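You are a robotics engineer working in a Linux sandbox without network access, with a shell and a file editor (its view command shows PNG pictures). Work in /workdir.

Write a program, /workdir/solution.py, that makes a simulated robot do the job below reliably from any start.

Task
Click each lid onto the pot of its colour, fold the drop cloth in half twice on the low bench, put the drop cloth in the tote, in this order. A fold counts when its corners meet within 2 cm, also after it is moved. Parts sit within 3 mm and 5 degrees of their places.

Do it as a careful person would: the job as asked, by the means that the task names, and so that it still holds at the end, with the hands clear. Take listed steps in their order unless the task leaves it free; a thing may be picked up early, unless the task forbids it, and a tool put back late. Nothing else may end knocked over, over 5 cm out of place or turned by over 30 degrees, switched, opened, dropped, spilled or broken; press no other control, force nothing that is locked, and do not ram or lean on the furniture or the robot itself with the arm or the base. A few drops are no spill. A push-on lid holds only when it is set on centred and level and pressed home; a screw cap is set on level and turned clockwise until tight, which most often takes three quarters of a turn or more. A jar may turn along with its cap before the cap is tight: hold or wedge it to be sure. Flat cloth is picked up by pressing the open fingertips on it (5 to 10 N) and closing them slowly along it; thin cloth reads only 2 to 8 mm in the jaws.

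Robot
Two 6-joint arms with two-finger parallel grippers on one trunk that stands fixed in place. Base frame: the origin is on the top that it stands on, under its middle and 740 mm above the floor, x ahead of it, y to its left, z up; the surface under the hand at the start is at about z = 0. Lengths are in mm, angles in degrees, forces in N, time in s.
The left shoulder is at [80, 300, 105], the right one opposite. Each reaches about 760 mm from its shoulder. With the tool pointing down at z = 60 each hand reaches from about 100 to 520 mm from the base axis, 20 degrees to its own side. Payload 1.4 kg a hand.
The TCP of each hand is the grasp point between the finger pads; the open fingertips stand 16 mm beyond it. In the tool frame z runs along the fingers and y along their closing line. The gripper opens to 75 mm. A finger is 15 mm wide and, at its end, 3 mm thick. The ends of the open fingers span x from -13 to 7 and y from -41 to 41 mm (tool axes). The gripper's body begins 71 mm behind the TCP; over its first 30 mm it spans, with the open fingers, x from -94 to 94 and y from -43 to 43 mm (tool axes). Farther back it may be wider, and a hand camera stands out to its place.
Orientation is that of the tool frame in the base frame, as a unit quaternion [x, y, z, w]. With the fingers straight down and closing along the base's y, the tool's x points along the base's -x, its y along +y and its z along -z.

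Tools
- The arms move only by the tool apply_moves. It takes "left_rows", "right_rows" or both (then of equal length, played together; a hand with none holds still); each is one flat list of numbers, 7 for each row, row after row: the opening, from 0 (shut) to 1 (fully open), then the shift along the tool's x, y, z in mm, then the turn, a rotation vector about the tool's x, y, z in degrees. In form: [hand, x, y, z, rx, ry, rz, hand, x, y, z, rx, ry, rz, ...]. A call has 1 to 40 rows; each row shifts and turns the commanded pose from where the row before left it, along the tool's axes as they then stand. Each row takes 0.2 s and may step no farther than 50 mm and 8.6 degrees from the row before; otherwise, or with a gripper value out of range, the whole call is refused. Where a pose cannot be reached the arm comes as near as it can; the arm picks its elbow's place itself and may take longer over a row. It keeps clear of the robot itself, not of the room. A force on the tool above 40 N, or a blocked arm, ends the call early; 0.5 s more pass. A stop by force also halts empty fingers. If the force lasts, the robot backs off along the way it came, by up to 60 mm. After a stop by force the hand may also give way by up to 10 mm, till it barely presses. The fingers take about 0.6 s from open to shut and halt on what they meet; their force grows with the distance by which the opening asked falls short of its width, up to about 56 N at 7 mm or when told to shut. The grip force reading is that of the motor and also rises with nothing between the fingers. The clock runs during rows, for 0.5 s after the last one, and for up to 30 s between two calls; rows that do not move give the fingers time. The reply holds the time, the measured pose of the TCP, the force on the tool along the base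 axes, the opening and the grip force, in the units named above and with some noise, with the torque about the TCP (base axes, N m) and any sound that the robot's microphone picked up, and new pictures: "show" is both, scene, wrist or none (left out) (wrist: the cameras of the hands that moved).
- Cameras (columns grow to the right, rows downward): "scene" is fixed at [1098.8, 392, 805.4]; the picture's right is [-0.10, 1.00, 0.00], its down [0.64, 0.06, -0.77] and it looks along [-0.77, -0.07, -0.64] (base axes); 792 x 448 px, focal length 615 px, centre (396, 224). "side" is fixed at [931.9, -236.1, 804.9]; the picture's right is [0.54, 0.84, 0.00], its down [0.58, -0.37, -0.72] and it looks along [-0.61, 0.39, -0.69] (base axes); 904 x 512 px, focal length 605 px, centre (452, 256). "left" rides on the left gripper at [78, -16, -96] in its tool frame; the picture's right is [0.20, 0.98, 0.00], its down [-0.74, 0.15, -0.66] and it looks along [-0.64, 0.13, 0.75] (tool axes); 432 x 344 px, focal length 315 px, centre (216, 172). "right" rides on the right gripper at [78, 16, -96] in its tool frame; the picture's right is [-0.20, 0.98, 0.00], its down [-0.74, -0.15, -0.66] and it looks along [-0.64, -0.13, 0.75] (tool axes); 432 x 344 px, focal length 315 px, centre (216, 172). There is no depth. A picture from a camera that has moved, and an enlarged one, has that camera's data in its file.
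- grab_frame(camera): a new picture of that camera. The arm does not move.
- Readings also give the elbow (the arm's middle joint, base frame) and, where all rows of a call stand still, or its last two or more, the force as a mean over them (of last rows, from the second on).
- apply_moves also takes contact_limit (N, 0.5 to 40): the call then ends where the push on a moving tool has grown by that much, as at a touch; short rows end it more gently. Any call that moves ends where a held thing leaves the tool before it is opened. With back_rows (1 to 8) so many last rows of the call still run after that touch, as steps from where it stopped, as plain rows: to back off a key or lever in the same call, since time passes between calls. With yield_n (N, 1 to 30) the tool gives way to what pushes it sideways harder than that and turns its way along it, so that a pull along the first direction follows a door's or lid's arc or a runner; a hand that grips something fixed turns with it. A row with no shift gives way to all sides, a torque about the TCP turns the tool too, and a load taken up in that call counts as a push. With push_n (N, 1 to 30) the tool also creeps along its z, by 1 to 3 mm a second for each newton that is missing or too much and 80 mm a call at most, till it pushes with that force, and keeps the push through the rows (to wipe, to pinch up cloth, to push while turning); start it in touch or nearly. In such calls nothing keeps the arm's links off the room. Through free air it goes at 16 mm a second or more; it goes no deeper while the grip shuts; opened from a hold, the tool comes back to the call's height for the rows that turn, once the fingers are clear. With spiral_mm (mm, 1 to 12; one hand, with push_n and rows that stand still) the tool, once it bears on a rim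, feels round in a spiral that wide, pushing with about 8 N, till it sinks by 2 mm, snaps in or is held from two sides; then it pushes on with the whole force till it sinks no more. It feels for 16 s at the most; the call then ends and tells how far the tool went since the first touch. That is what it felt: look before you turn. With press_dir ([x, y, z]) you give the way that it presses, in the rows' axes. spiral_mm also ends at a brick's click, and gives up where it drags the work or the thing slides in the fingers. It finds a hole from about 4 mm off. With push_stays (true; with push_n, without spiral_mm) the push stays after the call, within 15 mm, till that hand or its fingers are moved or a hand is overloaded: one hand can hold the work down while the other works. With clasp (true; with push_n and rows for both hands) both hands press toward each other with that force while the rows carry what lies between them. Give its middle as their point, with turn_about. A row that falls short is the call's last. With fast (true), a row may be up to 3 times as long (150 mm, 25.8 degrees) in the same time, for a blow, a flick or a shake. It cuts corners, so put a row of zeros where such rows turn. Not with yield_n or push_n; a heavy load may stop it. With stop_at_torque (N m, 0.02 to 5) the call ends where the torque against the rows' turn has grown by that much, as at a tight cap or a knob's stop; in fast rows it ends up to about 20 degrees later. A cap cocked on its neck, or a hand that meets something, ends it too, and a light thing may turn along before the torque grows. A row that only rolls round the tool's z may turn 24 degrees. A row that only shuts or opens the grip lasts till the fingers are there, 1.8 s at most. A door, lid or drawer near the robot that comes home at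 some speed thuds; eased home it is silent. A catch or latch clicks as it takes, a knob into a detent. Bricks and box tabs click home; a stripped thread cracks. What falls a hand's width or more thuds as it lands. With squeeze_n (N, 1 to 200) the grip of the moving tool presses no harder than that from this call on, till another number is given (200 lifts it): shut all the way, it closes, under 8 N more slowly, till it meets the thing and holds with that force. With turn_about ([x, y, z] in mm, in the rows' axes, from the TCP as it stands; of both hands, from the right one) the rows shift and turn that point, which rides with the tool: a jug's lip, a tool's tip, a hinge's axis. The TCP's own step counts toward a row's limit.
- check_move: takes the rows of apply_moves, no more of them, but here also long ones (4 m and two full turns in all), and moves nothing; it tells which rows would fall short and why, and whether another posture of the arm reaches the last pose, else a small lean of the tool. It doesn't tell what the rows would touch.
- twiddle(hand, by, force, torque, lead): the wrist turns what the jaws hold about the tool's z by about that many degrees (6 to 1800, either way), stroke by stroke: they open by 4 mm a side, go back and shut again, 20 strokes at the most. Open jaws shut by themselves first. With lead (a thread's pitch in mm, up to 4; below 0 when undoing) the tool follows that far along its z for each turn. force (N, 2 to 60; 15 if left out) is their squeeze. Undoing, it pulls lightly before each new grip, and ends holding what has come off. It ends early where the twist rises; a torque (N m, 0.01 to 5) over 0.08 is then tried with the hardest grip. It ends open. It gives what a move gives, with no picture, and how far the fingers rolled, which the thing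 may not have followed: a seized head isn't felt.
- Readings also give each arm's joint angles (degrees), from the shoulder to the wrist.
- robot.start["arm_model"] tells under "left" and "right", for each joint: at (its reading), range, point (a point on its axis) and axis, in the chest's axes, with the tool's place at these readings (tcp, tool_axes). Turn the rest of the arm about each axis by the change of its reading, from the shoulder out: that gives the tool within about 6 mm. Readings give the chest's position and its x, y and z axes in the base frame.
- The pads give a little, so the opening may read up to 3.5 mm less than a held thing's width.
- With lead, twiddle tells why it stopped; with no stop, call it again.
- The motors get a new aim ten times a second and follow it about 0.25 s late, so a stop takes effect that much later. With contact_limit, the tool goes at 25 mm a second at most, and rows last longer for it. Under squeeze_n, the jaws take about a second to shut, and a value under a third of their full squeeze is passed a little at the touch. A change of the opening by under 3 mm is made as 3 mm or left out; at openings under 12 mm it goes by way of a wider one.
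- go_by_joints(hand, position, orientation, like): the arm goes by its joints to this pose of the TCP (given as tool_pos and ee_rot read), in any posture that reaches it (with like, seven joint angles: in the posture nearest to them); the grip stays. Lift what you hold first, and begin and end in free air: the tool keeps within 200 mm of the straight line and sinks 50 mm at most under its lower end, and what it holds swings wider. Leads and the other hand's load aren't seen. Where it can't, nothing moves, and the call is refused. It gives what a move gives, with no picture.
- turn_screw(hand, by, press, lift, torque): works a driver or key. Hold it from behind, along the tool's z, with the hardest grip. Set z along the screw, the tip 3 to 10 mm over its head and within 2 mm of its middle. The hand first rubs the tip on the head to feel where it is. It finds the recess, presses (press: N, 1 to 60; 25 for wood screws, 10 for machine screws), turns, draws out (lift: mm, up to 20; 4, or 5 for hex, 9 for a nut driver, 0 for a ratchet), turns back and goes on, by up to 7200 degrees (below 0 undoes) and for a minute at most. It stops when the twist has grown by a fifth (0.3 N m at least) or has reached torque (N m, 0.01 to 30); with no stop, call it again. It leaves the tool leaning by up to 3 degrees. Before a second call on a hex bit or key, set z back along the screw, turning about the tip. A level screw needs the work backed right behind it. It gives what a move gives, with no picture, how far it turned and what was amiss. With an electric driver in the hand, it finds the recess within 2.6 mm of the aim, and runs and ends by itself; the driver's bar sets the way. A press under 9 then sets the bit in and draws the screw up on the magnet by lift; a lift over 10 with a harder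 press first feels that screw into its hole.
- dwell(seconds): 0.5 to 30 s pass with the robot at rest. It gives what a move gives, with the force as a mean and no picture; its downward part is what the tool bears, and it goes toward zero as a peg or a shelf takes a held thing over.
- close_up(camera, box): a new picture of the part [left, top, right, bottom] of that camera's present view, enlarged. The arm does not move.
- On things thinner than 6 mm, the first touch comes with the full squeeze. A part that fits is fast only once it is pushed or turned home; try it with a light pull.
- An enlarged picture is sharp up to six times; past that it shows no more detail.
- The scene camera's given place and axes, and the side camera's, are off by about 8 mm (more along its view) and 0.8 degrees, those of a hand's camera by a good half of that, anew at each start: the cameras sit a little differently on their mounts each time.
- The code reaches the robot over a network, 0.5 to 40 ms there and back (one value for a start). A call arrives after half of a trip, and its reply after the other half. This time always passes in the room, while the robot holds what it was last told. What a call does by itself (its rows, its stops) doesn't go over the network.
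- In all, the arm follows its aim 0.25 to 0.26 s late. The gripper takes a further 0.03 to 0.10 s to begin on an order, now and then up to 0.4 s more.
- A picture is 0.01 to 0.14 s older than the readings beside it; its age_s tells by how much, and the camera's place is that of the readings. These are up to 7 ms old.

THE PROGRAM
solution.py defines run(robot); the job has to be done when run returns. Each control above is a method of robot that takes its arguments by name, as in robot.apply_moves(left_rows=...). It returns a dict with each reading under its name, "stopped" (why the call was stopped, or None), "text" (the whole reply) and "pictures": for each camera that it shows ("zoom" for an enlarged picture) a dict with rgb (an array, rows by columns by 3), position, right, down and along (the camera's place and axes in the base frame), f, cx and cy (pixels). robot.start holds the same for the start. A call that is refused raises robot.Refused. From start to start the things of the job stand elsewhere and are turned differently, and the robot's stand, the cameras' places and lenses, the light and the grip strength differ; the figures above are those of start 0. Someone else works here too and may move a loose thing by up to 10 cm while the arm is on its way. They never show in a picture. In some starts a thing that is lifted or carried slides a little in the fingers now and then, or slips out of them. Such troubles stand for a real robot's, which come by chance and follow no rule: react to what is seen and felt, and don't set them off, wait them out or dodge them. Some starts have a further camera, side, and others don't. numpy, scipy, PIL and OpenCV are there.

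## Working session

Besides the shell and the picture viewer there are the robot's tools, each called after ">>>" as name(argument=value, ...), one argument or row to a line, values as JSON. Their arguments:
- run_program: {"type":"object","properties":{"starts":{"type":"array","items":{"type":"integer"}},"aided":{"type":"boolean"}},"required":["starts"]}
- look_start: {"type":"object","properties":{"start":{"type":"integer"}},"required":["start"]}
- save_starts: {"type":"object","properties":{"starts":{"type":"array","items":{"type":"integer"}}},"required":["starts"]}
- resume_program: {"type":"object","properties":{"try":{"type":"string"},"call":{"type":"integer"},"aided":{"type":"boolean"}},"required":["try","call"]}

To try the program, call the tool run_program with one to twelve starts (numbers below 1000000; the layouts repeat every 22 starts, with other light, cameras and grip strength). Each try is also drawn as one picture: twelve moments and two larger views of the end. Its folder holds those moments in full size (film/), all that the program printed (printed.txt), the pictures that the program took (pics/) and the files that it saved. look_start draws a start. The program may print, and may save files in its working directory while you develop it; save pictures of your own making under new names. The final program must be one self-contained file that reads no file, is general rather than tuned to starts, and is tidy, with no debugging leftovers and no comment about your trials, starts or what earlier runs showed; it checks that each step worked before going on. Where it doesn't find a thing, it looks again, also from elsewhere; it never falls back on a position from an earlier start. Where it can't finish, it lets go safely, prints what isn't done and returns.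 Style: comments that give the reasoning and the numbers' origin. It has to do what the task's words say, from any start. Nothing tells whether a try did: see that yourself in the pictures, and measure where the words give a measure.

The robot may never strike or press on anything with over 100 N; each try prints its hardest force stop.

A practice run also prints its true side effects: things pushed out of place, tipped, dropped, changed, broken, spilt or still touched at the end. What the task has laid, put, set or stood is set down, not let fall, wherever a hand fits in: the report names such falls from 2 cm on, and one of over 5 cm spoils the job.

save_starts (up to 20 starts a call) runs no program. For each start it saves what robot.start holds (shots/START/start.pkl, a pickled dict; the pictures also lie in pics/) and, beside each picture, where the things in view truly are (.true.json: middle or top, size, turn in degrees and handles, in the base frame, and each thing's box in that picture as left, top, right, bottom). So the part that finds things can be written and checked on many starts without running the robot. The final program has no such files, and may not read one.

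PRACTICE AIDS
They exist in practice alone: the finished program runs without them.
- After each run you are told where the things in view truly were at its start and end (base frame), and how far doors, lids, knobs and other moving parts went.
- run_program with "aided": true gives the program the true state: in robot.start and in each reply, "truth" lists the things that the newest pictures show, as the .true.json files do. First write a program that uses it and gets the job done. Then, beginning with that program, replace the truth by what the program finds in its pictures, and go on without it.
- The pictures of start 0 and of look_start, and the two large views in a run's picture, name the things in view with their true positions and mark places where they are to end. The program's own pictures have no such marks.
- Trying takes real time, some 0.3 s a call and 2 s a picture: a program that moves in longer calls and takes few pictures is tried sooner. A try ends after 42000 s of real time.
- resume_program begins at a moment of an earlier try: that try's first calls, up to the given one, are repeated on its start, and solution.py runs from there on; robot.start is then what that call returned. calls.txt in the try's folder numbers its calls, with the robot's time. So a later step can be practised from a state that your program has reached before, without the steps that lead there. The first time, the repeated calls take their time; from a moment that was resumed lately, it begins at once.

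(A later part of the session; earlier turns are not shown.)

```bash
cd /workdir; cat src/i_fold.py
```

```text
# ----------------------------------------------------------------------------
# Folding: the cloth hangs by one edge, its lower half is dragged onto the bench,
# and the hands come back over it to the lower edge.
# ----------------------------------------------------------------------------

HALF_LONG = LENGTH / 2 - 4  # the bend takes up a little
# A hanging edge digs in and rolls under, unless it is dragged for about 100 mm while it barely
# bears on the bench. The hands' way for that: ahead of where the edge comes to lie, and up from
# where it just touches.
DRAG_WAY = ((-85, 8), (115, -52))
# For the second fold the hands lift the far side and so drag the near one toward them, to about
# this far from where the far side lay. There the far hand reaches it.
DRAGGED = 190.0
# The corners have to meet within 20 mm, of which the stack's height takes some.
GAP_ALLOWED = 17.0
PATIENCE = 1700.0  # s on the robot's clock, after which the cloth gets no new attempt


def outline_fits(charts, frames, pairs):
    """For each frame, how many of these pairs of places show cloth and wood, in this order."""
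    # 1 is cloth, -1 wood, 0 unseen.
    evidence = np.clip(sum(2 * chart.cloth - chart.seen for chart in charts), -1, 1)
    return sum(np.maximum(np.minimum(charts[0].at(evidence, frames(*inner)),
                                     -charts[0].at(evidence, frames(*outer))), 0)
               for inner, outer in pairs)


def fit_edge(charts, frame, width):
    """The frame near this one whose open edge and sides part cloth from wood best, or None."""
    ahead, across, skew = grid(np.arange(-100, 171, 5), np.arange(-70, 71, 5), np.arange(-32, 33, 2) * DEG)
    frames = Frames(frame(ahead, width / 2 + across), frame.yaw + skew, frame.side)
    frames.origin = frames(0, -width / 2)
    if not charts:
        return None
    pairs = [((7, at), (-7, at)) for at in np.linspace(10, width - 10, 20)]
    pairs += [((at, side + way), (at, side - way)) for at in np.linspace(10, 100, 7)
              for side, way in ((0, 7), (width, -7))]
    fits = outline_fits(charts, frames, pairs)
    fits -= np.abs(across) / 60  # with no side in view, the cloth is where it was meant to be
    near = fits > fits.max() - 1
    note('fit', fits.max(), near.sum(), frames.origin[near].mean(0), frames.origin[near].std(0), frames.yaw[near].mean() / DEG)
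    if fits.max() < 8:
        return None
    return Frames(frames.origin[near].mean(0), frames.yaw[near].mean(), frame.side)


class Folder(Spreader):
    doubts = 0  # how often a stack's top corner did not show

    # A frame's origin is the far hand's corner of an edge; the rest of the cloth lies ahead.

    def inward(self, arm, frame):
        """The bisector of the edge's corner on this arm's side."""
        return frame.yaw + (1 if arm is self.far else -1) * frame.side * np.pi / 4

    def corner_of(self, arm, frame, width):
        return Corner(frame(0, width * (arm is self.near)), self.inward(arm, frame))

    def frame_of(self, corners):
        """The frame whose edge runs between these two corners, and that edge's length."""
        far, near, side = corners[self.far].place, corners[self.near].place, self.near.side
        return Frames(at_height(far, 0), heading(near - far) - side * np.pi / 2, side), norm(near - far)

    def side_of(self, frame):
        """The frame of the far side of the cloth that is folded once."""
        return Frames(frame(HALF_LONG), frame.yaw + frame.side * np.pi / 2, frame.side)

    def fence(self, arm, frame, span):
        """The way from this hand to the other one on an edge."""
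        return frame(0, span if arm is self.far else -span) - frame(0)

    def strain_at_corner(self, arm, frames, width, pinch, **options):
        corner = self.corner_of(arm, frames, width)
        return self.strain_at_bench(arm, pinch.place(corner), corner.inward + pinch.yaw, spread=15,
                                    opening=pinch.opening, alone=True, **options)[0]

    def strain_at_edge(self, frames):
        return sum(self.strain_at_corner(arm, frames, WIDTH, nip(1, frames.side), both_ways=True,
                                         fence=self.fence(arm, frames, SHORT)) for arm in self.arms)

    def strain_at_end(self, frames):
        """At the end of the second fold the far arm is stretched and its wrist wound up, and the
        near arm is cramped."""
        side = self.side_of(frames)
        far, near = ((side(DRAGGED - 17, across) - arm.base)[..., :2]
                     for arm, across in ((self.far, 17), (self.near, HALF_LONG - 17)))
        roll = np.abs(wrap(heading(far) - frames.yaw + frames.side * np.pi / 4)) / DEG
        return (shortfall(-norm(far), -600, -750) / 8 + shortfall(norm(near), 260, 195) / 8
                + shortfall(-roll, -100, -150) / 4)

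    def strain_of_both_folds(self, frames):
        side = self.side_of(frames)
        return self.strain_at_edge(frames) + self.strain_at_end(frames) + sum(
            self.strain_at_corner(arm, side, HALF_LONG, nip(2, -side.side)) for arm in self.arms)

    def plan_fold(self):
        """The frame in which the cloth's lower edge is to lie."""
        def lying(f):
            # No finger comes to the fold's near end, so that may lie right at the bench's edge.
            rooms = [np.min([self.room(f(ahead, share * WIDTH), 45 * share) for share in np.linspace(0, 1, 4)], 0)
                     for ahead in (DRAG_WAY[0][0], -10, LENGTH / 4, LENGTH / 2)]
            return self.strain_at_end(f) + shortfall(rooms[0], 30, -5) / 5 + sum(
                shortfall(room, 50, 12) / 5 + shortfall(room, 25, 12) for room in rooms[1:])

        def holding(f):
            # If it must be, a hand begins its drag a little late.
            return sum(self.strain_aloft(arm, f(0.54 * LONG, across, 0.45 * LONG))
                       + np.minimum(*(self.strain_aloft(arm, f(DRAG_WAY[0][0] + late, across, LONG - 20)) + late / 2
                                      for late in (0, 30)))
                       for arm, across in ((self.far, 22), (self.near, WIDTH - 22)))

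        def folding(f):
            return sum(self.strain_of_both_folds(Frames(f(ahead), f.yaw, f.side))
                       for ahead in (-10, 15)) / 2 - self.strain_at_end(f)

        return cheapest(self.frames(np.arange(-45, 46, 5), 10), lying, holding, folding)

    def carry_edge(self, frame, width, span, stops, sags=(0, 0), **options):
        """Takes the held edge through these places (ahead, up); each hand lower by its sag."""
        ways = {arm: [frame(ahead, (width + side * span) / 2, up - sag) for ahead, up in stops]
                for arm, side, sag in zip((self.far, self.near), (-1, 1), sags)}
        self.carry(ways, **options)

    def look_back(self, arm, frame, width):
        """The hand turns about its fingertips till its camera sees the lower edge."""
        yaw, lean, swing = grid(np.arange(60, 151, 10), np.arange(-30, 46, 10), np.arange(-45, 46, 10))
        inward = np.sign(self.inward(arm, frame) - frame.yaw)
        tools = tool_axes(frame.yaw + inward * yaw * DEG, lean * DEG, swing * DEG)
        q, mount = arm.for_tip(arm.tip, tools), self.mounts[arm]
        edge = frame(*grid(np.array([-40, 20, 80]), np.linspace(-30, width + 30, 9)))
        seen = (edge - arm.tip) @ tools @ mount.tool.T + mount.tcp + mount.tool @ TIP
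        # The shut fingers hide a wedge below their tips.
        across, down = np.moveaxis(mount.pixel(seen) - mount.pixel(mount.tcp + mount.tool @ TIP), -1, 0)
        share = (mount.shows(seen, 8) & (np.abs(across) > 0.6 * down + 15)).mean(1)
        cost = (30 * (1 - share) + yaw / 30 + np.hypot(lean, swing) / 20
                + shortfall(arm.room_in_joints(q) / DEG, 12, 5)
                + shortfall(self.gap_between(arm, q), 40, 20) / 4)
        best = cost.argmin()
        note('look back', arm.name, cost[best], share[best], yaw[best], lean[best], swing[best])
        if np.isfinite(cost[best]) and share[best] > 0.15:
            _, axes = pose_line(arm.pose, (arm.pose[0], tools[best]))
            path = arm.for_tip(arm.tip, axes)
            self.follow({arm: path if arm.room_in_joints(path).min() > 0 else joint_line(arm.q, q[best])})
            return self.hand_shot(arm)
        return None

    def lay_lower_half(self, frame, width, span, hang, sags, wishes):
        """Gives the frame in which the lower edge has come to lie, if it shows."""
        (back, high), (ahead, low) = DRAG_WAY
        self.carry_edge(frame, width, span, [(back, hang + 30)], sags, wishes=wishes, speed=180,
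                        rest=2, ease=GENTLY)
        see(self, 'hang')
        self.carry_edge(frame, width, span, [(back + 3, hang + high), (ahead, hang + low),
                                             (0.55 * hang, 0.5 * hang)], sags, speed=130)
        shots = [self.look_back(arm, frame, width) for arm in (self.far, self.near)]
        charts = [self.chart(shot, frame(50, width / 2), width / 2 + 130, 2.5) for shot in shots if shot]
        see(self, 'half')
        return fit_edge(charts, frame, width)

    def left_behind(self, arm, corner):
        """Raises a pinch, inward so that it draws at nothing, and looks whether a lower layer
        still lies there."""
        inward = along(corner.inward)
        self.carry({arm: [arm.tip + 30 * UP + 45 * inward]}, speed=80)
        chart = self.chart(self.hand_shot(arm), corner.place, 70, 1.0)
        offsets, eye = chart.places - corner.place, chart.shot.place
        wedge = offsets @ inward > np.abs(offsets @ np.cross(UP, inward)) - 8
        # The held tips stick out of the jaws by up to 25 mm. Lines of sight beyond that are clear.
        passing = chart.places + (eye - chart.places) * arm.tip[2] / eye[2]
        wedge &= (passing - arm.tip) @ inward < -28
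        note('behind', chart.cloth[wedge].sum(), 'of', chart.seen[wedge].sum())
        return chart.cloth[wedge].sum() > 100

    def take_stack(self, arm, corner, pinch, layered=False, **options):
        """Pinches all the layers at a corner that lies about there. Gives the corner as seen."""
        for _ in range(5):
            tool, chart = self.approach(arm, corner, pinch, **options)
            seen = chart.stack(corner, 40)
            if not seen:
                self.set_jaws({arm: JAW})
                shot = self.look_at(arm, corner.place, corner.inward, self.drapes(50))
                corner = shot and self.chart(shot, corner.place, 170).stack(corner, 105) or corner
            elif norm(seen.place - corner.place) > 25:
                corner = seen
            elif self.close_on(arm, seen, pinch, tool):
                if not (layered and self.left_behind(arm, seen)):
                    return seen
                self.set_down_on({arm: seen})
                corner = seen
        raise Trouble("a corner of the cloth is not to be had")

    def find_lower_corners(self, frame, width, span):
        """The hands creep back toward the lower edge till their cameras have its corners."""
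        found = {}
        for ahead, up in ((60, 50), (35, 30), (15, 25)):
            self.carry_edge(frame, width, span, [(ahead, up)], speed=80)
            for arm in self.arms:
                expected = self.corner_of(arm, frame, width)
                corner = self.chart(self.hand_shot(arm), expected.place, 90, 0.75).stack(expected, 45)
                note('lower', arm.name, expected.place, corner)
                if corner and corner.hemmed:
                    found[arm] = corner
            if len(found) == 2:
                break
        return found

    def span_of(self, width):
        """The hands' distance when they hold an edge of this width."""
        return width - sum(arm.hold.inset[0] for arm in self.arms)

    def double_over(self, frame, width, strain, both_ways=False):
        """Brings the held edge over the lower one. Gives that one's corners, if they lie flat
        and where the strain of what follows is low."""
        arms, span, hang = (self.far, self.near), self.span_of(width), LONG - 11
        wishes = {arm: self.plan_touch(arm, frame(25, (width + side * span) / 2),
                                       self.inward(arm, frame) + arm.hold.yaw, alone=True, both_ways=both_ways,
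                                       fence=self.fence(arm, frame, span))
                  for arm, side in zip(arms, (-1, 1))}
        aimed, lower, least = frame, {}, strain(frame)[0]
        sags = np.zeros(2)  # how much lower each hand must go
        for attempt in range(7):
            if self.near.tip[2] < 300:
                self.carry_edge(aimed, width, span - 15, [(60, 120), (130, 0.75 * hang), (20, hang + 30)],
                                wishes=wishes, speed=180)
            laid = self.lay_lower_half(aimed, width, span, hang, sags, wishes)
            if not laid:
                continue
            if max(norm(laid(0, at) - frame(0, at)) for at in (0, width)) < 50 + 10 * attempt:
                # Held cloth hangs straight down, so the hands must stay lower than they are
                # ahead, or the bend rolls too far.
                self.carry_edge(laid, width, span, [(0.5 * hang, 0.45 * hang), (0.3 * hang, 0.26 * hang)],
                                speed=130)
                lower = self.find_lower_corners(laid, width, span)
                if len(lower) == 2:
                    laid = self.frame_of(lower)[0]
                    note('strain', strain(laid)[0], 'planned', least)
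                    if strain(laid)[0] < least + 10 * (1 + attempt):
                        return lower
            # A side that hangs short touches late, and so lands too far ahead.
            ahead, across = np.transpose([frame.measure(laid(0, at)) - [0, at] for at in (0, width)])
            note('laid', ahead, across, 'sags', sags)
            # It lands 2 mm farther back for each mm of sag, and a tilt swings it sideways.
            change = np.clip(sags + 0.45 * ahead, -45, 85) - sags
            sags = sags + change
            aimed = Frames(aimed(0, -across.mean() - 1.5 * (change[0] - change[1])), frame.yaw, frame.side)
        # A hold that is twisted after all folds its side of the cloth over.
        for arm in arms:
            arm.hold.fit &= arm in lower
        return None

    def change_ends(self, lower):
        """The hands put their worn holds down and nip the lower corners. Gives their distance."""
        frame, width = self.frame_of(lower)
        self.carry_edge(frame, width, self.span_of(width), [(130, 80), (145, 30)], speed=130)
        self.let_go(self.arms, 45)
        see(self, 'put')
        self.pat(lower)
        taken = {arm: self.take_stack(arm, lower[arm], nip(1, frame.side), spread=15, both_ways=True,
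                                      fence=self.fence(arm, frame, width - 20))
                 for arm in (self.far, self.near)}
        for arm in self.arms:
            arm.hold.neat = arm.hold.fit = True
        see(self, 'nipped')
        return self.frame_of(taken)[1]

    def set_down_on(self, lower):
        """Lets the held corners go onto these, which the last of the way may draw along."""
        def tips(up):
            return {arm: c.place + turn(2, c.inward) @ arm.hold.inset + up * UP for arm, c in lower.items()}

        self.carry({arm: [tip] for arm, tip in tips(18).items()}, speed=50, rest=1)
        for arm, corner in lower.items():
            lower[arm] = self.chart(self.hand_shot(arm), corner.place, 80, 0.75).stack(corner, 22) or corner
            see(self, 'near', arm, lower[arm], False)
        self.carry({arm: [tip] for arm, tip in tips(9).items()}, speed=50, rest=1)
        for arm, tip in tips(7).items():
            self.settle(arm, tip, 2, 3)
            note('placed', arm.name, arm.tip - tip, 'yaw off', wrap(yaw_of(arm.pose[1]) - lower[arm].inward - arm.hold.yaw) / DEG, 'inset', arm.hold.inset, 'lower', lower[arm], 'clear', self.clearance(arm, arm.q, touch=30))
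            see(self, 'placed', arm, lower[arm])
        see(self, 'placed')
        self.let_go(list(lower), 45)

    def pat(self, corners):
        """A pinch leaves its corner curled up. The hands stroke it outward and down."""
        def move(speed, *stops):
            self.carry({arm: [c.place + inset * along(c.inward) + up * UP for inset, up in stops]
                        for arm, c in corners.items()}, speed=speed, rest=1)

        self.set_jaws({arm: 14 for arm in corners}, 2)
        move(90, (46, 40), (44, 19))
        move(40, (20, 10), (14, 3))
        for arm in corners:
            self.bear(arm, -6 * UP)
            note('pat', arm.name, (arm.tip - corners[arm].place) @ turn(2, corners[arm].inward), self.reply[arm.name + '_force'])
            self.bear(arm, 0 * UP, 2)
        move(90, (12, 20), (12, 45))
        self.set_jaws({arm: 45 for arm in corners})

    # -- checking and squaring the corners --------------------------------------

    def measure_stack(self, arm, corner, layers):
        """A stack's corner as seen from above, and the way from its apex to the top layer's.
        That is endless if either does not show."""
        self.set_jaws({arm: JAW})
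        for distance, reach in ((220, 45), (340, 110), (220, 45)):
            shot = self.look_at(arm, corner.place + 20 * along(corner.inward), corner.inward,
                                self.drapes(35), distance)
            seen = shot and self.chart(shot, corner.place, reach + 80).stack(corner, reach)
            corner = seen or corner
            if seen and distance < 300:
                shot = self.enlarge(shot, box_corners(corner.place + 35 * along(corner.inward), [70, 70, 5]))
                chart = self.chart(shot, corner.place, 110, 0.5, layers * LAYER - 1)
                corner = chart.stack(corner, 15) or corner
                top = chart.top_corner(corner)
                see(self, 'measured %s' % (top if top is None else (top - corner.place) @ turn(2, corner.inward)), arm, corner, False)
                if top is not None:
                    return corner, at_height(top - corner.place, 0)
                break
        return corner, np.full(3, np.inf)

    def draw_top(self, arm, corner, offset):
        """One fingertip stands at the stack's edge as a fence, and the other draws the layers
        that lie short up to it."""
        off = np.clip(wrap(heading(offset) - corner.inward), -45 * DEG, 45 * DEG)
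        way, stroke = along(corner.inward + off), min(norm(offset) + 3, JAW - 27)
        pinch = Pinch((stroke + 27) / 2, stroke + 27, 0, 90 * DEG, 2.5 * DEG, Tote.FLOOR * self.stowed)

        def fence(corner):
            """The fingers' line runs through a point 14 mm in, so that both are on the cloth's side."""
            return Corner(corner.place + 14 * along(corner.inward) - (14 * np.cos(off) + 2) * way,
                          heading(way))

        tool, chart = self.approach(arm, fence(corner), pinch, spread=15, both_ways=True)
        start = fence(chart.stack(corner, 20) or corner)
        if self.press_on(arm, pinch.place(start), pinch.tilted(tool, start), 4):
            line = at_height(tool[:, 1], 0)
            self.draw_finger(arm, -stroke * np.sign(line @ way) * line)
            self.bear(arm, 0 * UP, 2)
        self.dip(arm, -45)

    def square_up(self, arm, corner, layers, wanted):
        """Brings the layers' corners together, if they are farther apart than wanted. Gives the
        stack's corner and their gap."""
        for attempt in range(4):
            corner, offset = self.measure_stack(arm, corner, layers)
            if norm(offset) < min(wanted + 3 * attempt, GAP_ALLOWED) or attempt == 3:
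                break
            try:
                if np.isfinite(norm(offset)):
                    self.draw_top(arm, corner, offset)
                else:
                    arm.wish = self.approach(arm, corner, scoop(20), **ANY_SCOOP)[0]
                    self.pat({arm: corner})
            except Trouble as trouble:
                note('no squaring', trouble)
                break
        return corner, norm(offset)

    def begin_anew(self, why):
        """Gives up an attempt that has gone badly, if there is time for some more."""
        if self.reply["clock"] < 0.7 * PATIENCE:
            raise Trouble(why)

    def insist_on(self, gap, allowed=GAP_ALLOWED):
        """A top corner that does not show is likely turned over, unless the pictures never show it."""
        self.doubts += np.isinf(gap)
        if gap > allowed and (gap < np.inf or self.doubts <= 3):
            self.begin_anew("the cloth's corners do not meet")

    def fold_once(self):
        """Gives the two pairs of open corners."""
        if self.stowed:
            self.take_out()
        frame = self.plan_fold()
        for _ in range(3):
            self.take_short_edge()
            save(self, 'short')
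            lower = self.double_over(frame, WIDTH, self.strain_at_edge, both_ways=True)
            if lower:
                width = self.change_ends(lower)
                save(self, 'nipped', width=width, frame=frame)
                lower = self.double_over(frame, width, self.strain_of_both_folds)
            if lower:
                break
        else:
            raise Trouble("the cloth's lower edge does not lie flat")
        self.set_down_on(lower)
        see(self, 'folded')
        self.pat(lower)
        see(self, 'patted')
        self.carry({arm: [at_height(arm.tip, 110)] for arm in self.arms})
        self.among(self.drapes(50), lambda: self.park(lower[self.far].place[None], [self.far]))
        for arm in (self.near, self.far):
            lower[arm], gap = self.square_up(self.near, lower[arm], 2, 13)
            self.insist_on(gap, 25)
        save(self, 'once', lower=lower)
        return lower

    # -- the second fold ------------------------------------------------------

    def upright(self, arm, tip, yaw, last, beside=None, fence=None):
        """The posture for the fingertips at this place and about this yaw that tilts the hand
        least, and keeps off the other arm's posture or behind a fence."""
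        off, tilt, way = grid(np.arange(-45, 46, 15), np.arange(0, 61, 6), np.arange(0, 360, 20))
        tools = (from_rotvec(np.cross(along(way * DEG), UP) * tilt[:, None] * DEG)
                 @ tool_axes(yaw + off * DEG))
        # Out of reach, the hand stays short of the place.
        for short in (0, 15, 30, 45, 60):
            q = arm.for_tip(tip - short * unit(at_height(tip - arm.base, 0)), tools)
            cost = (np.abs(off) / 5 + tilt / 8 + shortfall(arm.room_in_joints(q) / DEG, 14, 5) / 2
                    + np.nan_to_num(norm(q - last)) / (30 * DEG))
            if fence is not None:
                cost += shortfall(norm(fence) - self.bulge(arm, tools, fence, 10), 90, 40) / 8
            good = np.isfinite(cost)
            q, cost = q[good], cost[good]
            if good.any():
                cost += shortfall(self.clearance(arm, q, 30, touch=30), 20, 5) / 3
                if beside is not None:
                    cost += shortfall(self.gap_between(arm, q, beside), 35, 5) / 3
            if np.isfinite(cost).any():
                return q[cost.argmin()]
        raise Trouble(f"the {arm.name} hand finds no room over the cloth")

    def turn_over(self, side, stops, speed=100):
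        """Takes the held side through its stops: the far and the near hand's places, and how much
        of the turn is done. A nip stays untwisted if its hand makes a quarter turn on the way."""
        far, near = self.far, self.near
        postures = {arm: [arm.q] for arm in (far, near)}
        for far_tip, near_tip, turned in stops:
            yaws = {arm: self.inward(arm, side) + 2 * turned * (side.yaw - self.inward(arm, side))
                    - side.side * np.pi / 2 for arm in postures}
            postures[far].append(self.upright(far, far_tip, yaws[far], postures[far][-1],
                                              fence=near_tip - far_tip))
            postures[near].append(self.upright(near, near_tip, yaws[near], postures[near][-1],
                                               beside=postures[far][-1]))
        paths = {arm: through(postures[arm], 10) for arm in postures}
        note('turn', stops[-1], 'gap', self.gap_between(far, paths[far], paths[near]).min(), [np.arccos(-a.forward(paths[a][9::10])[1][:, 2, 2]) / DEG for a in paths])
        if not self.follow(paths, speed, rest=1):
            raise Trouble(f"the cloth was not carried through: {self.stop}")

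    def turn_side(self, side, width, stops):
        """The same for stops ahead of the side, up and turned, with a little slack."""
        self.turn_over(side, [(side(ahead, 23, up), side(ahead, width - 23, up), turned)
                              for ahead, up, turned in stops])

    def take_side(self, side):
        """Nips the far side's two corners: the open ones first, since the other pinch draws at
        the cloth and could part them."""
        far, near, pinch = self.far, self.near, nip(2, -side.side)
        corners = {arm: self.corner_of(arm, side, HALF_LONG) for arm in self.arms}
        corners[near] = self.take_stack(near, corners[near], pinch, layered=True, spread=15)
        place = pinch.place(corners[far])
        tool = self.plan_touch(far, place, corners[far].inward + pinch.yaw, spread=15,
                               opening=pinch.opening, alone=True)
        aside = self.upright(near, near.tip, yaw_of(near.pose[1]), near.q,
                             beside=far.for_tip(place + 20 * UP, tool))
        self.follow({near: joint_line(near.q, aside)}, 80)
        corners[far] = self.take_stack(far, corners[far], pinch, spread=15)
        return corners

    def find_stacks(self, side, width):
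        """The hands creep on till their cameras have the lower side's corners."""
        edge, found = Frames(side(DRAGGED), side.yaw + np.pi, -side.side), {}
        for back, up, turned in ((100, 62, 0.85), (70, 38, 1), (50, 28, 1)):
            self.turn_side(Frames(edge.origin, side.yaw, side.side), width, [(-back, up, turned)])
            for arm in self.arms:
                expected = self.corner_of(arm, edge, width)
                seen = self.chart(self.hand_shot(arm), expected.place, 110, 1.0).stack(expected, 45)
                if seen:
                    found[arm] = seen
            if found:
                edge.origin = edge.origin + np.mean([
                    corner.place - self.corner_of(arm, edge, width).place for arm, corner in found.items()], 0)
            see(self, 'creep')
        return {arm: found.get(arm) or self.corner_of(arm, edge, width) for arm in self.arms}

    def fold_again(self, lower):
        far, near = self.far, self.near
        frame, length = self.frame_of(lower)
        corners = self.take_side(self.side_of(frame))
        side, width = self.frame_of(corners)
        see(self, 'side %d' % width)
        self.turn_side(side, width, [(35, 45, 0), (0, 110, 0.1), (-30, length - 160, 0.25)])
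        see(self, 'dragged')
        self.turn_side(side, width, [(DRAGGED - 150, 115, 0.55)])
        return self.end_fold(side, width)

    def end_fold(self, side, width):
        far, near = self.far, self.near
        lower = self.find_stacks(side, width)
        tips = {arm: c.place + arm.hold.inset[0] * along(c.inward) + 11 * UP for arm, c in lower.items()}
        # The open corners matter most, so the far hand gives way if the side is too short. It
        # also stays 10 mm back: a top half that overhangs would keep the fingers off the lower.
        apart = tips[far] - 10 * along(side.yaw) - tips[near]
        tips[far] = tips[near] + unit(apart) * min(norm(apart), width - 30)
        self.turn_over(side, [(tips[far] + 3 * UP, tips[near] + 3 * UP, 1)], 50)
        for arm, tip in tips.items():
            self.settle(arm, tip, 2, 3)
            note('placed', arm.name, arm.tip - tip, 'yaw off', wrap(yaw_of(arm.pose[1]) - lower[arm].inward) / DEG, 'level', np.arcsin(arm.pose[1][2, 1]) / DEG)
        see(self, 'placed')
        self.lift_off(self.arms)
        see(self, 'folded')
        self.pat({near: lower[near]})
        self.carry({arm: [at_height(arm.tip, 110)] for arm in self.arms})
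        self.among(self.drapes(50), lambda: self.park(lower[far].place[None], [far]))
        lower[near], gap = self.square_up(near, lower[near], 4, 9)
        see(self, 'squared')
        self.insist_on(gap)
        save(self, 'twice', lower=lower)
        return lower

    def lift_off(self, arms):
        """Opens the jaws just enough for the cloth to drop out, and draws the hands straight up."""
        self.set_jaws({arm: 20 for arm in arms}, 2)
        for arm in arms:
            arm.hold = None
            arm.wish = arm.pose[1]
        self.carry({arm: [arm.tip + 45 * UP] for arm in arms}, speed=80)
        self.set_jaws({arm: 45 for arm in arms})
```

```bash
cd /workdir; sed -n 1,330p src/h_spread.py
```

```text
# ----------------------------------------------------------------------------
# Spreading the crumpled cloth: getting the two corners of a short edge in hand
# ----------------------------------------------------------------------------

LENGTH, WIDTH = 500.0, 350.0  # the cloth's sides
LAYER = 2.7  # what a layer of it adds to a loose stack
LONG, SHORT = LENGTH - 20, WIDTH - 20  # what is left of them between two pinches
DIAGONAL = np.hypot(LONG, SHORT)
# A hanging corner tucks itself under unless it is dragged from its first touch: the hands go
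# 1.6 times as far ahead as they sink. These are the ends of their way: ahead of where the corner
# comes to lie, and up from where it just touches the bench.
FLAP_WAY = ((-100, 32), (125, -108))
GENTLY = (3, 6)  # easing out over a whole swing of the cloth leaves it hanging still
ALOFT = 540.0  # held this high, a long edge hangs clear of the pots
# How a hand may face where only the hold matters.
ANY_SCOOP, ANY_NIP = {"spread": 45, "both_ways": True}, {"spread": 25, "both_ways": True}


class Pinch:
    """A way to pinch a corner. The middle of the open fingertips comes down at inset along its
    bisector; let go, the corner comes to lie at held from them."""

    def __init__(self, inset, opening, held, yaw=0.0, tilt=0.0, height=0.0):
        self.inset, self.opening, self.held = inset, opening, held
        self.yaw, self.tilt, self.height = yaw, tilt, height

    def place(self, corner):
        return corner.place + self.inset * along(corner.inward) + self.height * UP

    def tilted(self, tool, corner):
        return from_rotvec(np.cross(along(corner.inward), UP) * self.tilt) @ tool


def scoop(inset, yaw=0.0):
    """The fingertips stand on the bench to both sides of the corner. That gets all that lies
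    there, but can crush a single corner for good."""
    return Pinch(inset, 2 * inset + 17, inset, yaw)


def nip(layers, side):
    """One fingertip stands on the cloth, 32 mm in and higher by its thickness; the other pushes
    the corner up to it. Such a corner drops flat again."""
    return Pinch(11.5, 41, 19, side * 90 * DEG, layers * 2 * DEG)


class Hold:
    """How a hand has pinched a corner, relative to the corner's bisector. A pinch cannot turn
    over, so only one of the corner's edges can run to the other hand without a twist. The hold
    is fit if that one is known to be the short edge."""

    def __init__(self, arm, corner, pinch):
        self.neat, self.fit = corner.flat, False
        self.inset = np.array([pinch.held, (arm.tip - corner.place) @ along(corner.inward + np.pi / 2), 0])
        self.yaw = wrap(yaw_of(arm.pose[1]) - corner.inward)
        self.setbacks = 0


class Frames:
    """Places on the bench with a way ahead; across runs from the far arm's side to the near
    arm's. Indexing picks some of them."""

    def __init__(self, origin, yaw, side):
        self.origin, self.yaw, self.side = origin, yaw, side

    def __getitem__(self, index):
        return Frames(self.origin[index], self.yaw[index], self.side)

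    def __call__(self, ahead, across=0.0, up=0.0):
        ahead, across, up = (np.asarray(length)[..., None] for length in (ahead, across, up))
        return (self.origin + ahead * along(self.yaw)
                + across * self.side * along(self.yaw + np.pi / 2) + up * UP)

    def measure(self, place):
        """How far ahead and across a place lies."""
        return ((place - self.origin) @ turn(2, self.yaw))[:2] * [1, self.side]


def cheapest(frames, rough, finer, finest):
    """The frame with the least sum of three costs. Each thins out the field for the next,
    dearer one; the last takes it a thousand at a time."""
    total = rough(frames)
    frames, total = frames[np.isfinite(total)], total[np.isfinite(total)]
    total = total + finer(frames)
    order, least, best = np.argsort(total), np.inf, None
    for first in range(0, len(order), 1000):
        part = order[first:first + 1000]
        if total[part[0]] + 4 >= least:
            break
        costs = total[part] + finest(frames[part])
        if costs.min() < least:
            least, best = costs.min(), frames[part[costs.argmin()]]
    if not best:
        raise Trouble("the arms find no room for the cloth")
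    note('frame', best.origin, best.yaw / DEG, 'cost', least)
    return best


def outermost(places, way):
    """The tip of a patch of cloth in this direction, taken as a corner."""
    tip = places[(places @ way).argmax()]
    near = places[norm(places - tip) < 35]
    return Corner(tip, heading(unit(near.mean(0) - tip) - 0.4 * way))


class Spreader(Hands):
    # The cloth is worked on between board and tote. The arm next to that place is called the
    # near one; the far one only just gets there.
    @cached_property
    def middle(self):
        return at_height((self.board + self.tote.place) / 2, 0)

    @cached_property
    def near(self):
        return min(self.arms, key=lambda arm: norm(arm.base - self.middle))

    @property
    def far(self):
        return self.other(self.near)

    @property
    def stower(self):
        return min(self.arms, key=lambda arm: norm(arm.base - self.tote.place))

    def look_for_tote(self):
        """Looks where the tote was seen, or else over the whole bench."""
        for anew in (not self.tote, True):
            around = densest(self.fixed_shots(), ("blue",), 90) if anew else self.tote.place
            self.among([Layer(100)], lambda: self.park(square_round(around, 150, 100, 30)))
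            if self.find_tote(around):
                return
        raise Trouble("the tote is not in sight")

    def frames(self, yaws, step=20.0):
        x, y, yaw = grid(np.arange(130, 620, step), self.middle[1] + np.arange(-400, 401, step),
                         yaws * DEG)
        return Frames(np.c_[x, y, 0 * x], yaw, self.near.side)

    def chart(self, shot, centre, half=150, step=1.25, z=1.0):
        keep(self, shot)
        return Chart(shot, at_height(centre, 0), half, self.room, step,
                     z + Tote.FLOOR * self.stowed, self.stowed)

    def drapes(self, height):
        return [Layer(height)] + [Drape(arm.tip) for arm in self.arms if arm.hold]

    # -- taking hold and letting go -------------------------------------------

    def approach(self, arm, corner, pinch, **options):
        """Brings the open fingers over a corner. Gives their attitude and the close view."""
        place = pinch.place(corner)
        tool = self.plan_touch(arm, place, corner.inward + pinch.yaw, opening=pinch.opening, **options)
        self.set_jaws({arm: pinch.opening}, 2)
        hover = place + 42 * tool[:, 2] / tool[2, 2]  # back along the fingers, the corner stays in view
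        self.among(self.drapes(35), lambda: self.travel(arm, arm.for_tip(hover, tool)))
        return tool, self.chart(self.hand_shot(arm), corner.place, 80, 0.75)

    def close_on(self, arm, corner, pinch, tool):
        note('pinch', arm.name, corner, 'yaw', yaw_of(tool) / DEG, 'lean', np.arccos(-tool[2, 2]) / DEG)
        place, tool = pinch.place(corner), pinch.tilted(tool, corner)
        if (self.room_for_fingers(place, tool, arm.opening) > 8 and self.press_on(arm, place, tool, 7)
                and self.shut_on_cloth(arm, 7)):
            arm.hold = Hold(arm, corner, pinch)
            see(self, 'shut', arm, corner)
        else:
            self.let_go([arm])
        return arm.hold is not None

    def take_end(self, arm, end):
        """Pinches an end of the cloth, whatever its shape; after a miss, farther in."""
        if end.flat and self.try_corner(arm, end):
            return
        for deeper in (0, 25):
            tool, chart = self.approach(arm, end, scoop(20), **ANY_SCOOP)
            seen = self.find_end(chart, end.place, end.inward, 30)
            if seen and (seen.flat or not end.flat):
                end = seen
            if deeper:
                end = Corner(end.place + deeper * along(end.inward), end.inward)
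            if self.close_on(arm, end, scoop(20), tool):
                return
        raise Trouble("the fingers missed the cloth")

    def try_corner(self, arm, corner):
        """Nips a corner if it looks right from close by too. Gives it, or None."""
        pinch = nip(1, self.near.side * (1 if arm is self.near else -1))
        for _ in range(2):
            try:
                tool, chart = self.approach(arm, corner, pinch, **ANY_NIP)
            except Trouble as trouble:
                note('no approach', corner, trouble)
                return None
            corners = chart.corners(corner.place, 30, corner.inward, 32 * DEG)
            note('close', corners)
            close = next((c for c in corners if c.flat or c.square and corner.flat), None)
            close = close or corner.flat and chart.stack(corner, 25)
            if not close:
                return None
            corner = close
            if self.close_on(arm, corner, pinch, tool):
                arm.hold.neat = True
                return corner
        return None

    def take_corner(self, arm, places, wanted=None):
        """Looks at these places in turn, and pinches the first flat corner that is wanted, or
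        else another."""
        def candidates():
            others = []
            for place in places:
                self.set_jaws({arm: JAW})
                shot = self.look_at(arm, place, heading(place - arm.base), self.drapes(70), 300)
                corners = self.chart(shot, place, 180).corners(place, 160, 0, np.pi) if shot else []
                note('corners', arm.name, place, corners)
                for corner in corners:
                    if corner.likely and (not wanted or wanted(corner)):
                        yield corner
                    elif corner.likely:
                        others.append(corner)
            yield from sorted(others, key=lambda corner: not corner.flat)

        tried = []
        for corner in candidates():
            if all(norm(corner.place - old.place) > 25 or corner.flat > old.flat for old in tried):
                tried.append(corner)
                taken = self.try_corner(arm, corner)
                if taken:
                    return taken
        return None

    def let_go(self, arms, height=110):
        self.set_jaws({arm: 45 for arm in arms})
        for arm in arms:
            arm.hold, arm.dropped = None, arm.tip
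        self.carry({arm: [arm.tip + 15 * UP, at_height(arm.tip, max(arm.tip[2] + 20, height))]
                    for arm in arms}, speed=120)

    def put_down(self, arm):
        """Lowers what this hand holds onto free bench, and lets go."""
        other = self.other(arm)
        if not other.hold:
            self.among(self.drapes(100), lambda: self.park(at_height(arm.tip, 0)[None], [other]))
        places = self.frames(np.zeros(1)).origin
        cost = (norm(places - at_height(arm.tip, 0)) / 40
                + shortfall(self.room(places), 60 + arm.tip[2] / 4, 20) / 8)
        for up in (50, min(arm.tip[2], 450)):
            cost += self.strain_aloft(arm, places + up * UP)
        if other.hold:
            cost += shortfall(norm((places - other.tip)[:, :2]), 280, 0) / 10
        for _ in range(3):
            place = places[cost.argmin()]
            cost += 20 * (norm(places - place) < 80)
            if arm.opening < 0.4 or arm.tip[2] < 70 and self.room(arm.tip) > 0:
                break
            with suppress(Trouble):
                high = max(arm.tip[2], 110)
                self.carry({arm: [at_height(arm.tip, high), at_height(place, high), place + 50 * UP]})
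        with suppress(Trouble):
            self.let_go([arm])

    def regroup(self, last):
        """After a setback the better hold, if it is a true corner, is kept for the next attempt."""
        for arm in self.arms:
            if arm.opening < 0.4:
                arm.hold = None
        holders = [arm for arm in (self.near, self.far) if arm.hold]
        for arm in sorted(holders, key=lambda arm: (arm.hold.fit, arm.hold.neat)):
            arm.hold.setbacks += 1
            if last or self.other(arm).hold or not arm.hold.neat or arm.hold.setbacks > 2:
                self.put_down(arm)

    # -- the cloth as it lies ---------------------------------------------------

    def find_cloth(self):
        """The places on the bench that the cloth covers."""
        field = square_round(self.middle, 300, 60, 0)
        self.among([Layer(100)], lambda: self.park(field[self.room(field) > 0]))
        shots = self.fixed_shots(box_corners(self.middle + 30 * UP, [300, 400, 30]))
        places = cloth_places([self.chart(shot, self.middle, 440, 3) for shot in shots])
        centre = places.mean(0) if len(places) > 200 else self.middle
        radial = heading(centre - self.near.base)
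        self.set_jaws({self.near: JAW})
        shots += [self.look_at(self.near, centre, radial + off * DEG, [Layer(100)], 460)
                  for off in (-60, 60)]
        return cloth_places([self.chart(shot, centre, 340, 2.5) for shot in shots if shot])

    def ends_for(self, arm, places):
        """The ends of this patch of cloth that the hand can take, the best first, with their
        costs. A thin end that sticks out is likely a single layer close to a corner."""
        centre, options = places.mean(0), []
        for way in RING[::2]:
            end = outermost(places, way)
            place = end.place + 20 * along(end.inward)
            # Behind the heap an end may be only its top; the end last held has led nowhere.
            cost = ((norm(places - end.place) < 70).sum() / 40 - norm(end.place - centre) / 20
                    + 3 * way @ unit(centre - arm.base) + shortfall(self.room(place), 40, 15)
                    + shortfall(norm(end.place - arm.dropped), 130, 0) / 3
                    + self.strain_at_bench(arm, place, end.inward, opening=60, **ANY_SCOOP)[0][0] / 4)
            options.append((cost, end))
        ends = []
        for cost, end in sorted(options, key=lambda option: option[0]):
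            if cost < np.inf and all(norm(end.place - other.place) > 110 for _, other in ends):
                ends.append((cost, end))
        return ends

    def take_any_end(self):
        """A hand takes a flat corner, or else some end; the near hand if it can."""
        places = self.find_cloth()
        if len(places) < 400:
            return self.take_out()
        for arm in sorted(self.arms, key=lambda arm: norm(arm.base - places.mean(0)) - 60 * (arm is self.near)):
            ends = [end for _, end in self.ends_for(arm, places)]
            if ends:
                self.among([Layer(100)], lambda: self.park(places[::200], [self.other(arm)]))
            if self.take_corner(arm, [end.place for end in ends[:4]]):
                return
            for end in ends[:3]:
                with suppress(Trouble):
                    return self.take_end(arm, self.look_for_end(arm, end, 40) or end)
        self.take_out()

    def take_out(self):
        """Lifts the cloth out of the tote, by the middle of what shows there."""
        arm, middle = self.stower, at_height(self.tote.place, 0)
        yaw, pinch = heading(middle - arm.base), Pinch(0, 60, 0, height=Tote.FLOOR + 3 * LAYER)
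        self.stowed = True
        try:
            self.set_jaws({arm: JAW})
            shot = self.look_at(arm, middle, yaw, self.drapes(70), 380) or self.hand_shot(arm)
```

```bash
cd /workdir; sed -n 331,560p src/h_spread.py
```

```text
            chart = self.chart(shot, middle, 190, 3)
            depth = cv2.distanceTransform((chart.cloth > 0.5).astype(np.uint8), cv2.DIST_L2, 3)
            if depth.max() * chart.step < 15:
                raise Trouble("no end of the cloth is to be had")
            spot = Corner(chart.places.reshape(-1, 3)[depth.argmax()], yaw)
            if not self.close_on(arm, spot, pinch, self.approach(arm, spot, pinch, **ANY_SCOOP)[0]):
                raise Trouble("the fingers missed the cloth")
        finally:
            self.stowed = False
        # Straight up and then a little toward the arm, the cloth does not draw the tote along.
        self.carry({arm: [at_height(arm.tip, 300), at_height(arm.tip - 40 * along(yaw), 500)]})

    def find_end(self, chart, near, inward, reach):
        """The cloth's end that points against this heading: a flat corner, or just its tip."""
        places = cloth_places([chart])
        places = places[norm(places - near) < reach + 35]
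        if len(places) * chart.step ** 2 < 300:
            return None
        tip = outermost(places, -along(inward))
        flat = [c for c in chart.corners(tip.place, 100, inward, 96 * DEG) if c.flat]
        return min(flat, key=lambda corner: norm(corner.place - tip.place), default=tip)

    def look_for_end(self, arm, expected, reach):
        """Follows the cloth's end with the camera, till it is in the middle of the view."""
        self.set_jaws({arm: JAW})
        end, place = None, expected.place
        for _ in range(3):
            shot = self.look_at(arm, place, expected.inward, self.drapes(60), 300)
            end = shot and self.find_end(self.chart(shot, place, 190), place, expected.inward, reach)
            if not end or norm(end.place - place) < 50 or norm(end.place - expected.place) > 150:
                break
            place = end.place
        return end

    # -- the tail: the lowest point of hanging cloth is at or near a corner -----

    def plan_tail(self, holder, taker, length):
        def lying(f):
            return sum(shortfall(self.room(f(ahead)), 80, least) for ahead, least
                       in ((-60, 10), (0, 45), (150, -20))) / 10

        def holding(f):
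            return (self.strain_aloft(holder, f(-70, 0, length + 20))
                    + self.strain_aloft(holder, f(240, 0, length - 190))
                    + np.abs(wrap(f.yaw - heading(f(0) - taker.base))) / (15 * DEG)
                    + shortfall(-norm(f(0) - at_height(taker.base, 0)), -480, -580) / 10)

        def taking(f):
            return sum(self.strain_at_bench(taker, f(ahead), f.yaw)[0] for ahead in (-30, 60)) / 2

        return cheapest(self.frames(np.arange(-90, 91, 15)), lying, holding, taking)

    def take_tail(self, holder):
        """Hangs the cloth from one hand and drags its tail onto the bench for the other. Gives
        about how much cloth is between them."""
        taker = self.other(holder)
        length = DIAGONAL - 40 if holder.hold.neat else 480 if holder.opening < 3.3 else 380
        for _ in range(3):
            frame = self.plan_tail(holder, taker, length)
            self.among(self.drapes(100), lambda: self.park(frame(0)[None], [taker]))
            self.carry({holder: [holder.tip + 50 * UP, frame(-70, 0, min(length + 100, 570))]}, speed=220)
            self.shake(np.cross(UP, unit(at_height(holder.tip - holder.base, 0))))
            self.carry({holder: [frame(-70, 0, length + 20)]}, rest=8)
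            self.carry({holder: [frame(90, 0, length - 75), frame(240, 0, length - 190)]}, speed=130)
            end = self.look_for_end(taker, Corner(frame(0), frame.yaw), 150)
            # A tail that has not touched the bench shows beyond the hand, or not at all.
            ahead = (end.place - frame(0)) @ along(frame.yaw) if end else 170
            length = np.clip(length - min(ahead, 170), 280, DIAGONAL)
            note('tail', frame(0), end, 'ahead', ahead, 'length', length)
            if ahead < 110:
                with suppress(Trouble):
                    self.take_end(taker, end)
                    return length
        raise Trouble("the cloth's tail is not to be had")

    # -- two hands ------------------------------------------------------------

    def stretch(self, least):
        """Takes the hands apart in the air till the cloth holds them back, and shakes it out.
        Gives their distance."""
        far, near = self.far, self.near
        # Between the arms, and ahead enough for both to be at ease.
        frame = Frames(np.array([380, near.side * (250 - least) / 3, ALOFT]), 0.0, near.side)
        goals = {far: frame(0), near: frame(0, least)}
        self.carry({arm: [arm.tip + 45 * UP * (arm.tip[2] < 400), goal] for arm, goal in goals.items()},
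                   {arm: tool_axes(heading(goal - arm.base)) for arm, goal in goals.items()},
                   speed=200, rest=1)
        self.shake(along(0.0))
        span = norm(near.tip - far.tip)
        while span < DIAGONAL:
            self.carry({near: [near.tip + frame(0, 24) - frame(0)]}, speed=90, rest=1)
            gain, span = norm(near.tip - far.tip) - span, norm(near.tip - far.tip)
            if gain < 13:
                break
        self.carry({near: [near.tip + frame(0, -50) - frame(0)]})
        self.shake(along(0.0))
        return span

    def shake(self, way):
        """Swings the cloth to and fro near its own pace of about once a second. That throws
        off a flap that hangs over the held edge."""
        beats, aims = np.array([1, 0, -1, 0] * 3 + [0] * 4), {}
        for arm in (arm for arm in self.arms if arm.hold):
            strokes = {0: np.zeros(6)}
            for beat in (1, -1):
                q = arm.q
                for reach in np.arange(1, 6) * 22:
                    farther = posture(arm, arm.tip + beat * reach * way, arm.pose[1], q)
                    if np.abs(farther - arm.q).max() > 28 * DEG or not self.is_free(arm, farther)[0]:
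                        break
                    q = farther
                strokes[beat] = q - arm.q
            aims[arm] = [arm.aim + strokes[beat] for beat in beats]
            note('shake', arm.name, [int(norm(arm.forward(arm.q + strokes[b])[0] - arm.pose[0])) for b in (1, -1)])
        self.send(aims, fast=True)
        if any(arm.opening < 0.4 for arm in aims):
            raise Trouble("the cloth has slipped out")

    def plan_flap(self, taker, holds, inward):
        """The origin is where the corner comes to lie; inward is its bisector in the frame."""
        def lying(f):
            clear = sum(shortfall(self.room(f(*at)), wanted, least) for at, wanted, least in (
                ((-90, 0), 40, 5), ((0, 0), 90, 45), ((80, -70), 40, -10), ((80, 70), 40, -10)))
            # Where it hangs at first, the cloth has to keep off the trunk and the arms' feet.
            line = np.linspace(*(across for across, _ in holds.values()), 3)
            return (clear + sum(shortfall(f(FLAP_WAY[0][0], at)[:, 0], 190, 110)
                                + shortfall(self.from_front(f(200, at)), 50, -np.inf) / 4 for at in line)) / 8

        def holding(f):
            return sum(self.strain_aloft(arm, f(ahead, across, max(up + rise, 50)))
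                       for arm, (across, up) in holds.items() for ahead, rise in FLAP_WAY
                       ) + shortfall(-norm(f(0) - at_height(taker.base, 0)), -460, -580) / 12

        def taking(f):
            return sum(self.strain_at_bench(taker, f(*at), f.yaw + f.side * inward + np.pi / 2, 15, True, 41)[0]
                       for at in ((-30, 0), (45, 40), (45, -40))) / 3

        return cheapest(self.frames(np.arange(-40, 41, 10)), lying, holding, taking)

    def way_to_rest(self, arm, frame, across):
        """Lays the hand's end of the cloth down beyond the flap, if need be on pots or tote."""
        ahead, share, up = grid(np.arange(120, 301, 20), [1, 0.85, 0.7, 0.55], [50, 105, 140])
        places = frame(ahead, share * across, up)
        cost = (self.strain_aloft(arm, places) + up / 30 + 10 * (1 - share)
                + np.abs(ahead - 110 - 0.5 * arm.tip[2]) / 25
                + shortfall(self.from_front(places), 60, -np.inf) / 8
                + np.where(up < 100, shortfall(self.room(places), 60, 30) / 8, 0))
        place = places[cost.argmin()]
        high = max(place[2], min(arm.tip[2], 105))
        stops = [at_height(place, high), place]
        return [at_height(arm.tip, high), *stops] if arm.tip[2] < high - 20 else stops

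    def regrip(self, taker, holds, inward, wanted):
        """Drags a hanging corner onto the bench, where it lies flat; one hand lets go and takes
        it. holds: how far across and up from that corner each hand is."""
        frame = self.plan_flap(taker, holds, inward)
        (back, high), (ahead, low) = FLAP_WAY
        above = np.clip(ALOFT - max(up for _, up in holds.values()), high, high + 50)
        self.carry({arm: [frame(back, across, up + above)] for arm, (across, up) in holds.items()},
                   speed=200, rest=2, ease=GENTLY)
        see(self, 'hang')
        self.carry({arm: [frame(back + 1, across, up + high), frame(ahead, across, max(up + low, 50))]
                    for arm, (across, up) in holds.items()}, speed=170)
        self.carry({arm: self.way_to_rest(arm, frame, across) for arm, (across, _) in holds.items()
                    if arm is taker or arm.tip[2] > 230})
        see(self, 'flaps')
        self.let_go([taker])
        toward = np.sign(holds[taker][0] - holds[self.other(taker)][0])
        places = [frame(-25), frame(80, -70 * toward), frame(0, 110 * toward), frame(-90, -50 * toward),
                  frame(60, 210 * toward)]
        corner = self.take_corner(taker, places, lambda corner: wanted(corner, frame))
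        if not corner:
            raise Trouble("no corner of the cloth lies flat")
        note('landed', (corner.place - frame(0)) @ turn(2, frame.yaw), wanted(corner, frame))
        return wanted(corner, frame)

    def take_flap(self, taker, span, edge):
        """One hand takes the corner that a short edge joins to the other hand's. That edge hangs
        at right angles to a held long edge, else at the angle that the span leaves it. Raising
        the taker lifts the other corners off the bench, and brings the far hand nearer."""
        keeper, way = self.other(taker), 1 if taker is self.near else -1
        if edge and span < LONG + 10:
            angle, tilt, length = 90 * DEG, 20 * DEG, SHORT - 11
        else:
            angle = np.arccos(np.clip(SHORT / (span + 30), SHORT / DIAGONAL, 0.77))
            tilt, length = (8 if taker is self.near else 20) * DEG, SHORT - 25  # a round ridge
        holds = {keeper: length * np.array([-way * np.cos(angle - tilt), np.sin(angle - tilt)])}
        holds[taker] = holds[keeper] + max(span - 25, 230) * np.array([way * np.cos(tilt), np.sin(tilt)])
        self.regrip(taker, holds, way * (angle - tilt - 45 * DEG), lambda corner, frame: (
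            norm(corner.place - taker.dropped) > 110 and norm(corner.place - keeper.tip) < SHORT + 25))

    def take_lower_corner(self, taker, span):
        """A fit hand changes to the corner at the end of its long edge. Laid down, that one shows
        its other face, so the new hold is fit as well, and diagonal to the other hand's."""
        way, fit = 1 if taker is self.far else -1, taker.hold.fit
        holds = {taker: (0, LONG - 11), self.other(taker): (way * max(span - 15, 230), LONG - 11)}
        meant = self.regrip(taker, holds, way * 45 * DEG,
                            lambda corner, frame: norm(corner.place - frame(20)) < 130)
        taker.hold.fit = fit and meant

    def take_short_edge(self):
        """From the cloth as it lies or is held to its hanging untwisted by a short edge. A hand
        that takes a short edge's other end is fit by that; the hand that waits is not changed."""
        far, near = self.far, self.near
        if not (far.hold or near.hold):
            self.take_any_end()
            see(self, 'end')
        least, fresh = 250, None
        if not (far.hold and near.hold):
            least = np.clip(self.take_tail(near if near.hold else far) - 130, 230, 450)
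            see(self, 'tail %d' % least)
        for _ in range(7):
            span = self.stretch(least)
            short = span < SHORT + 50
            if short and fresh:
                fresh.hold.fit = True
            see(self, 'span %d' % span)
            fit = [arm for arm in (near, far) if arm.hold.fit]
            if short and len(fit) == 2:
                return
            if short:
                self.take_lower_corner(fit[0] if fit else near, span)
                fresh = None
            else:
                edge, fresh = fresh is not None, far if near.hold.fit else near
                self.take_flap(fresh, span, edge)
            least = np.clip(norm(near.tip - far.tip) - 50, 250, 420)
        raise Trouble("the cloth does not open out")
```

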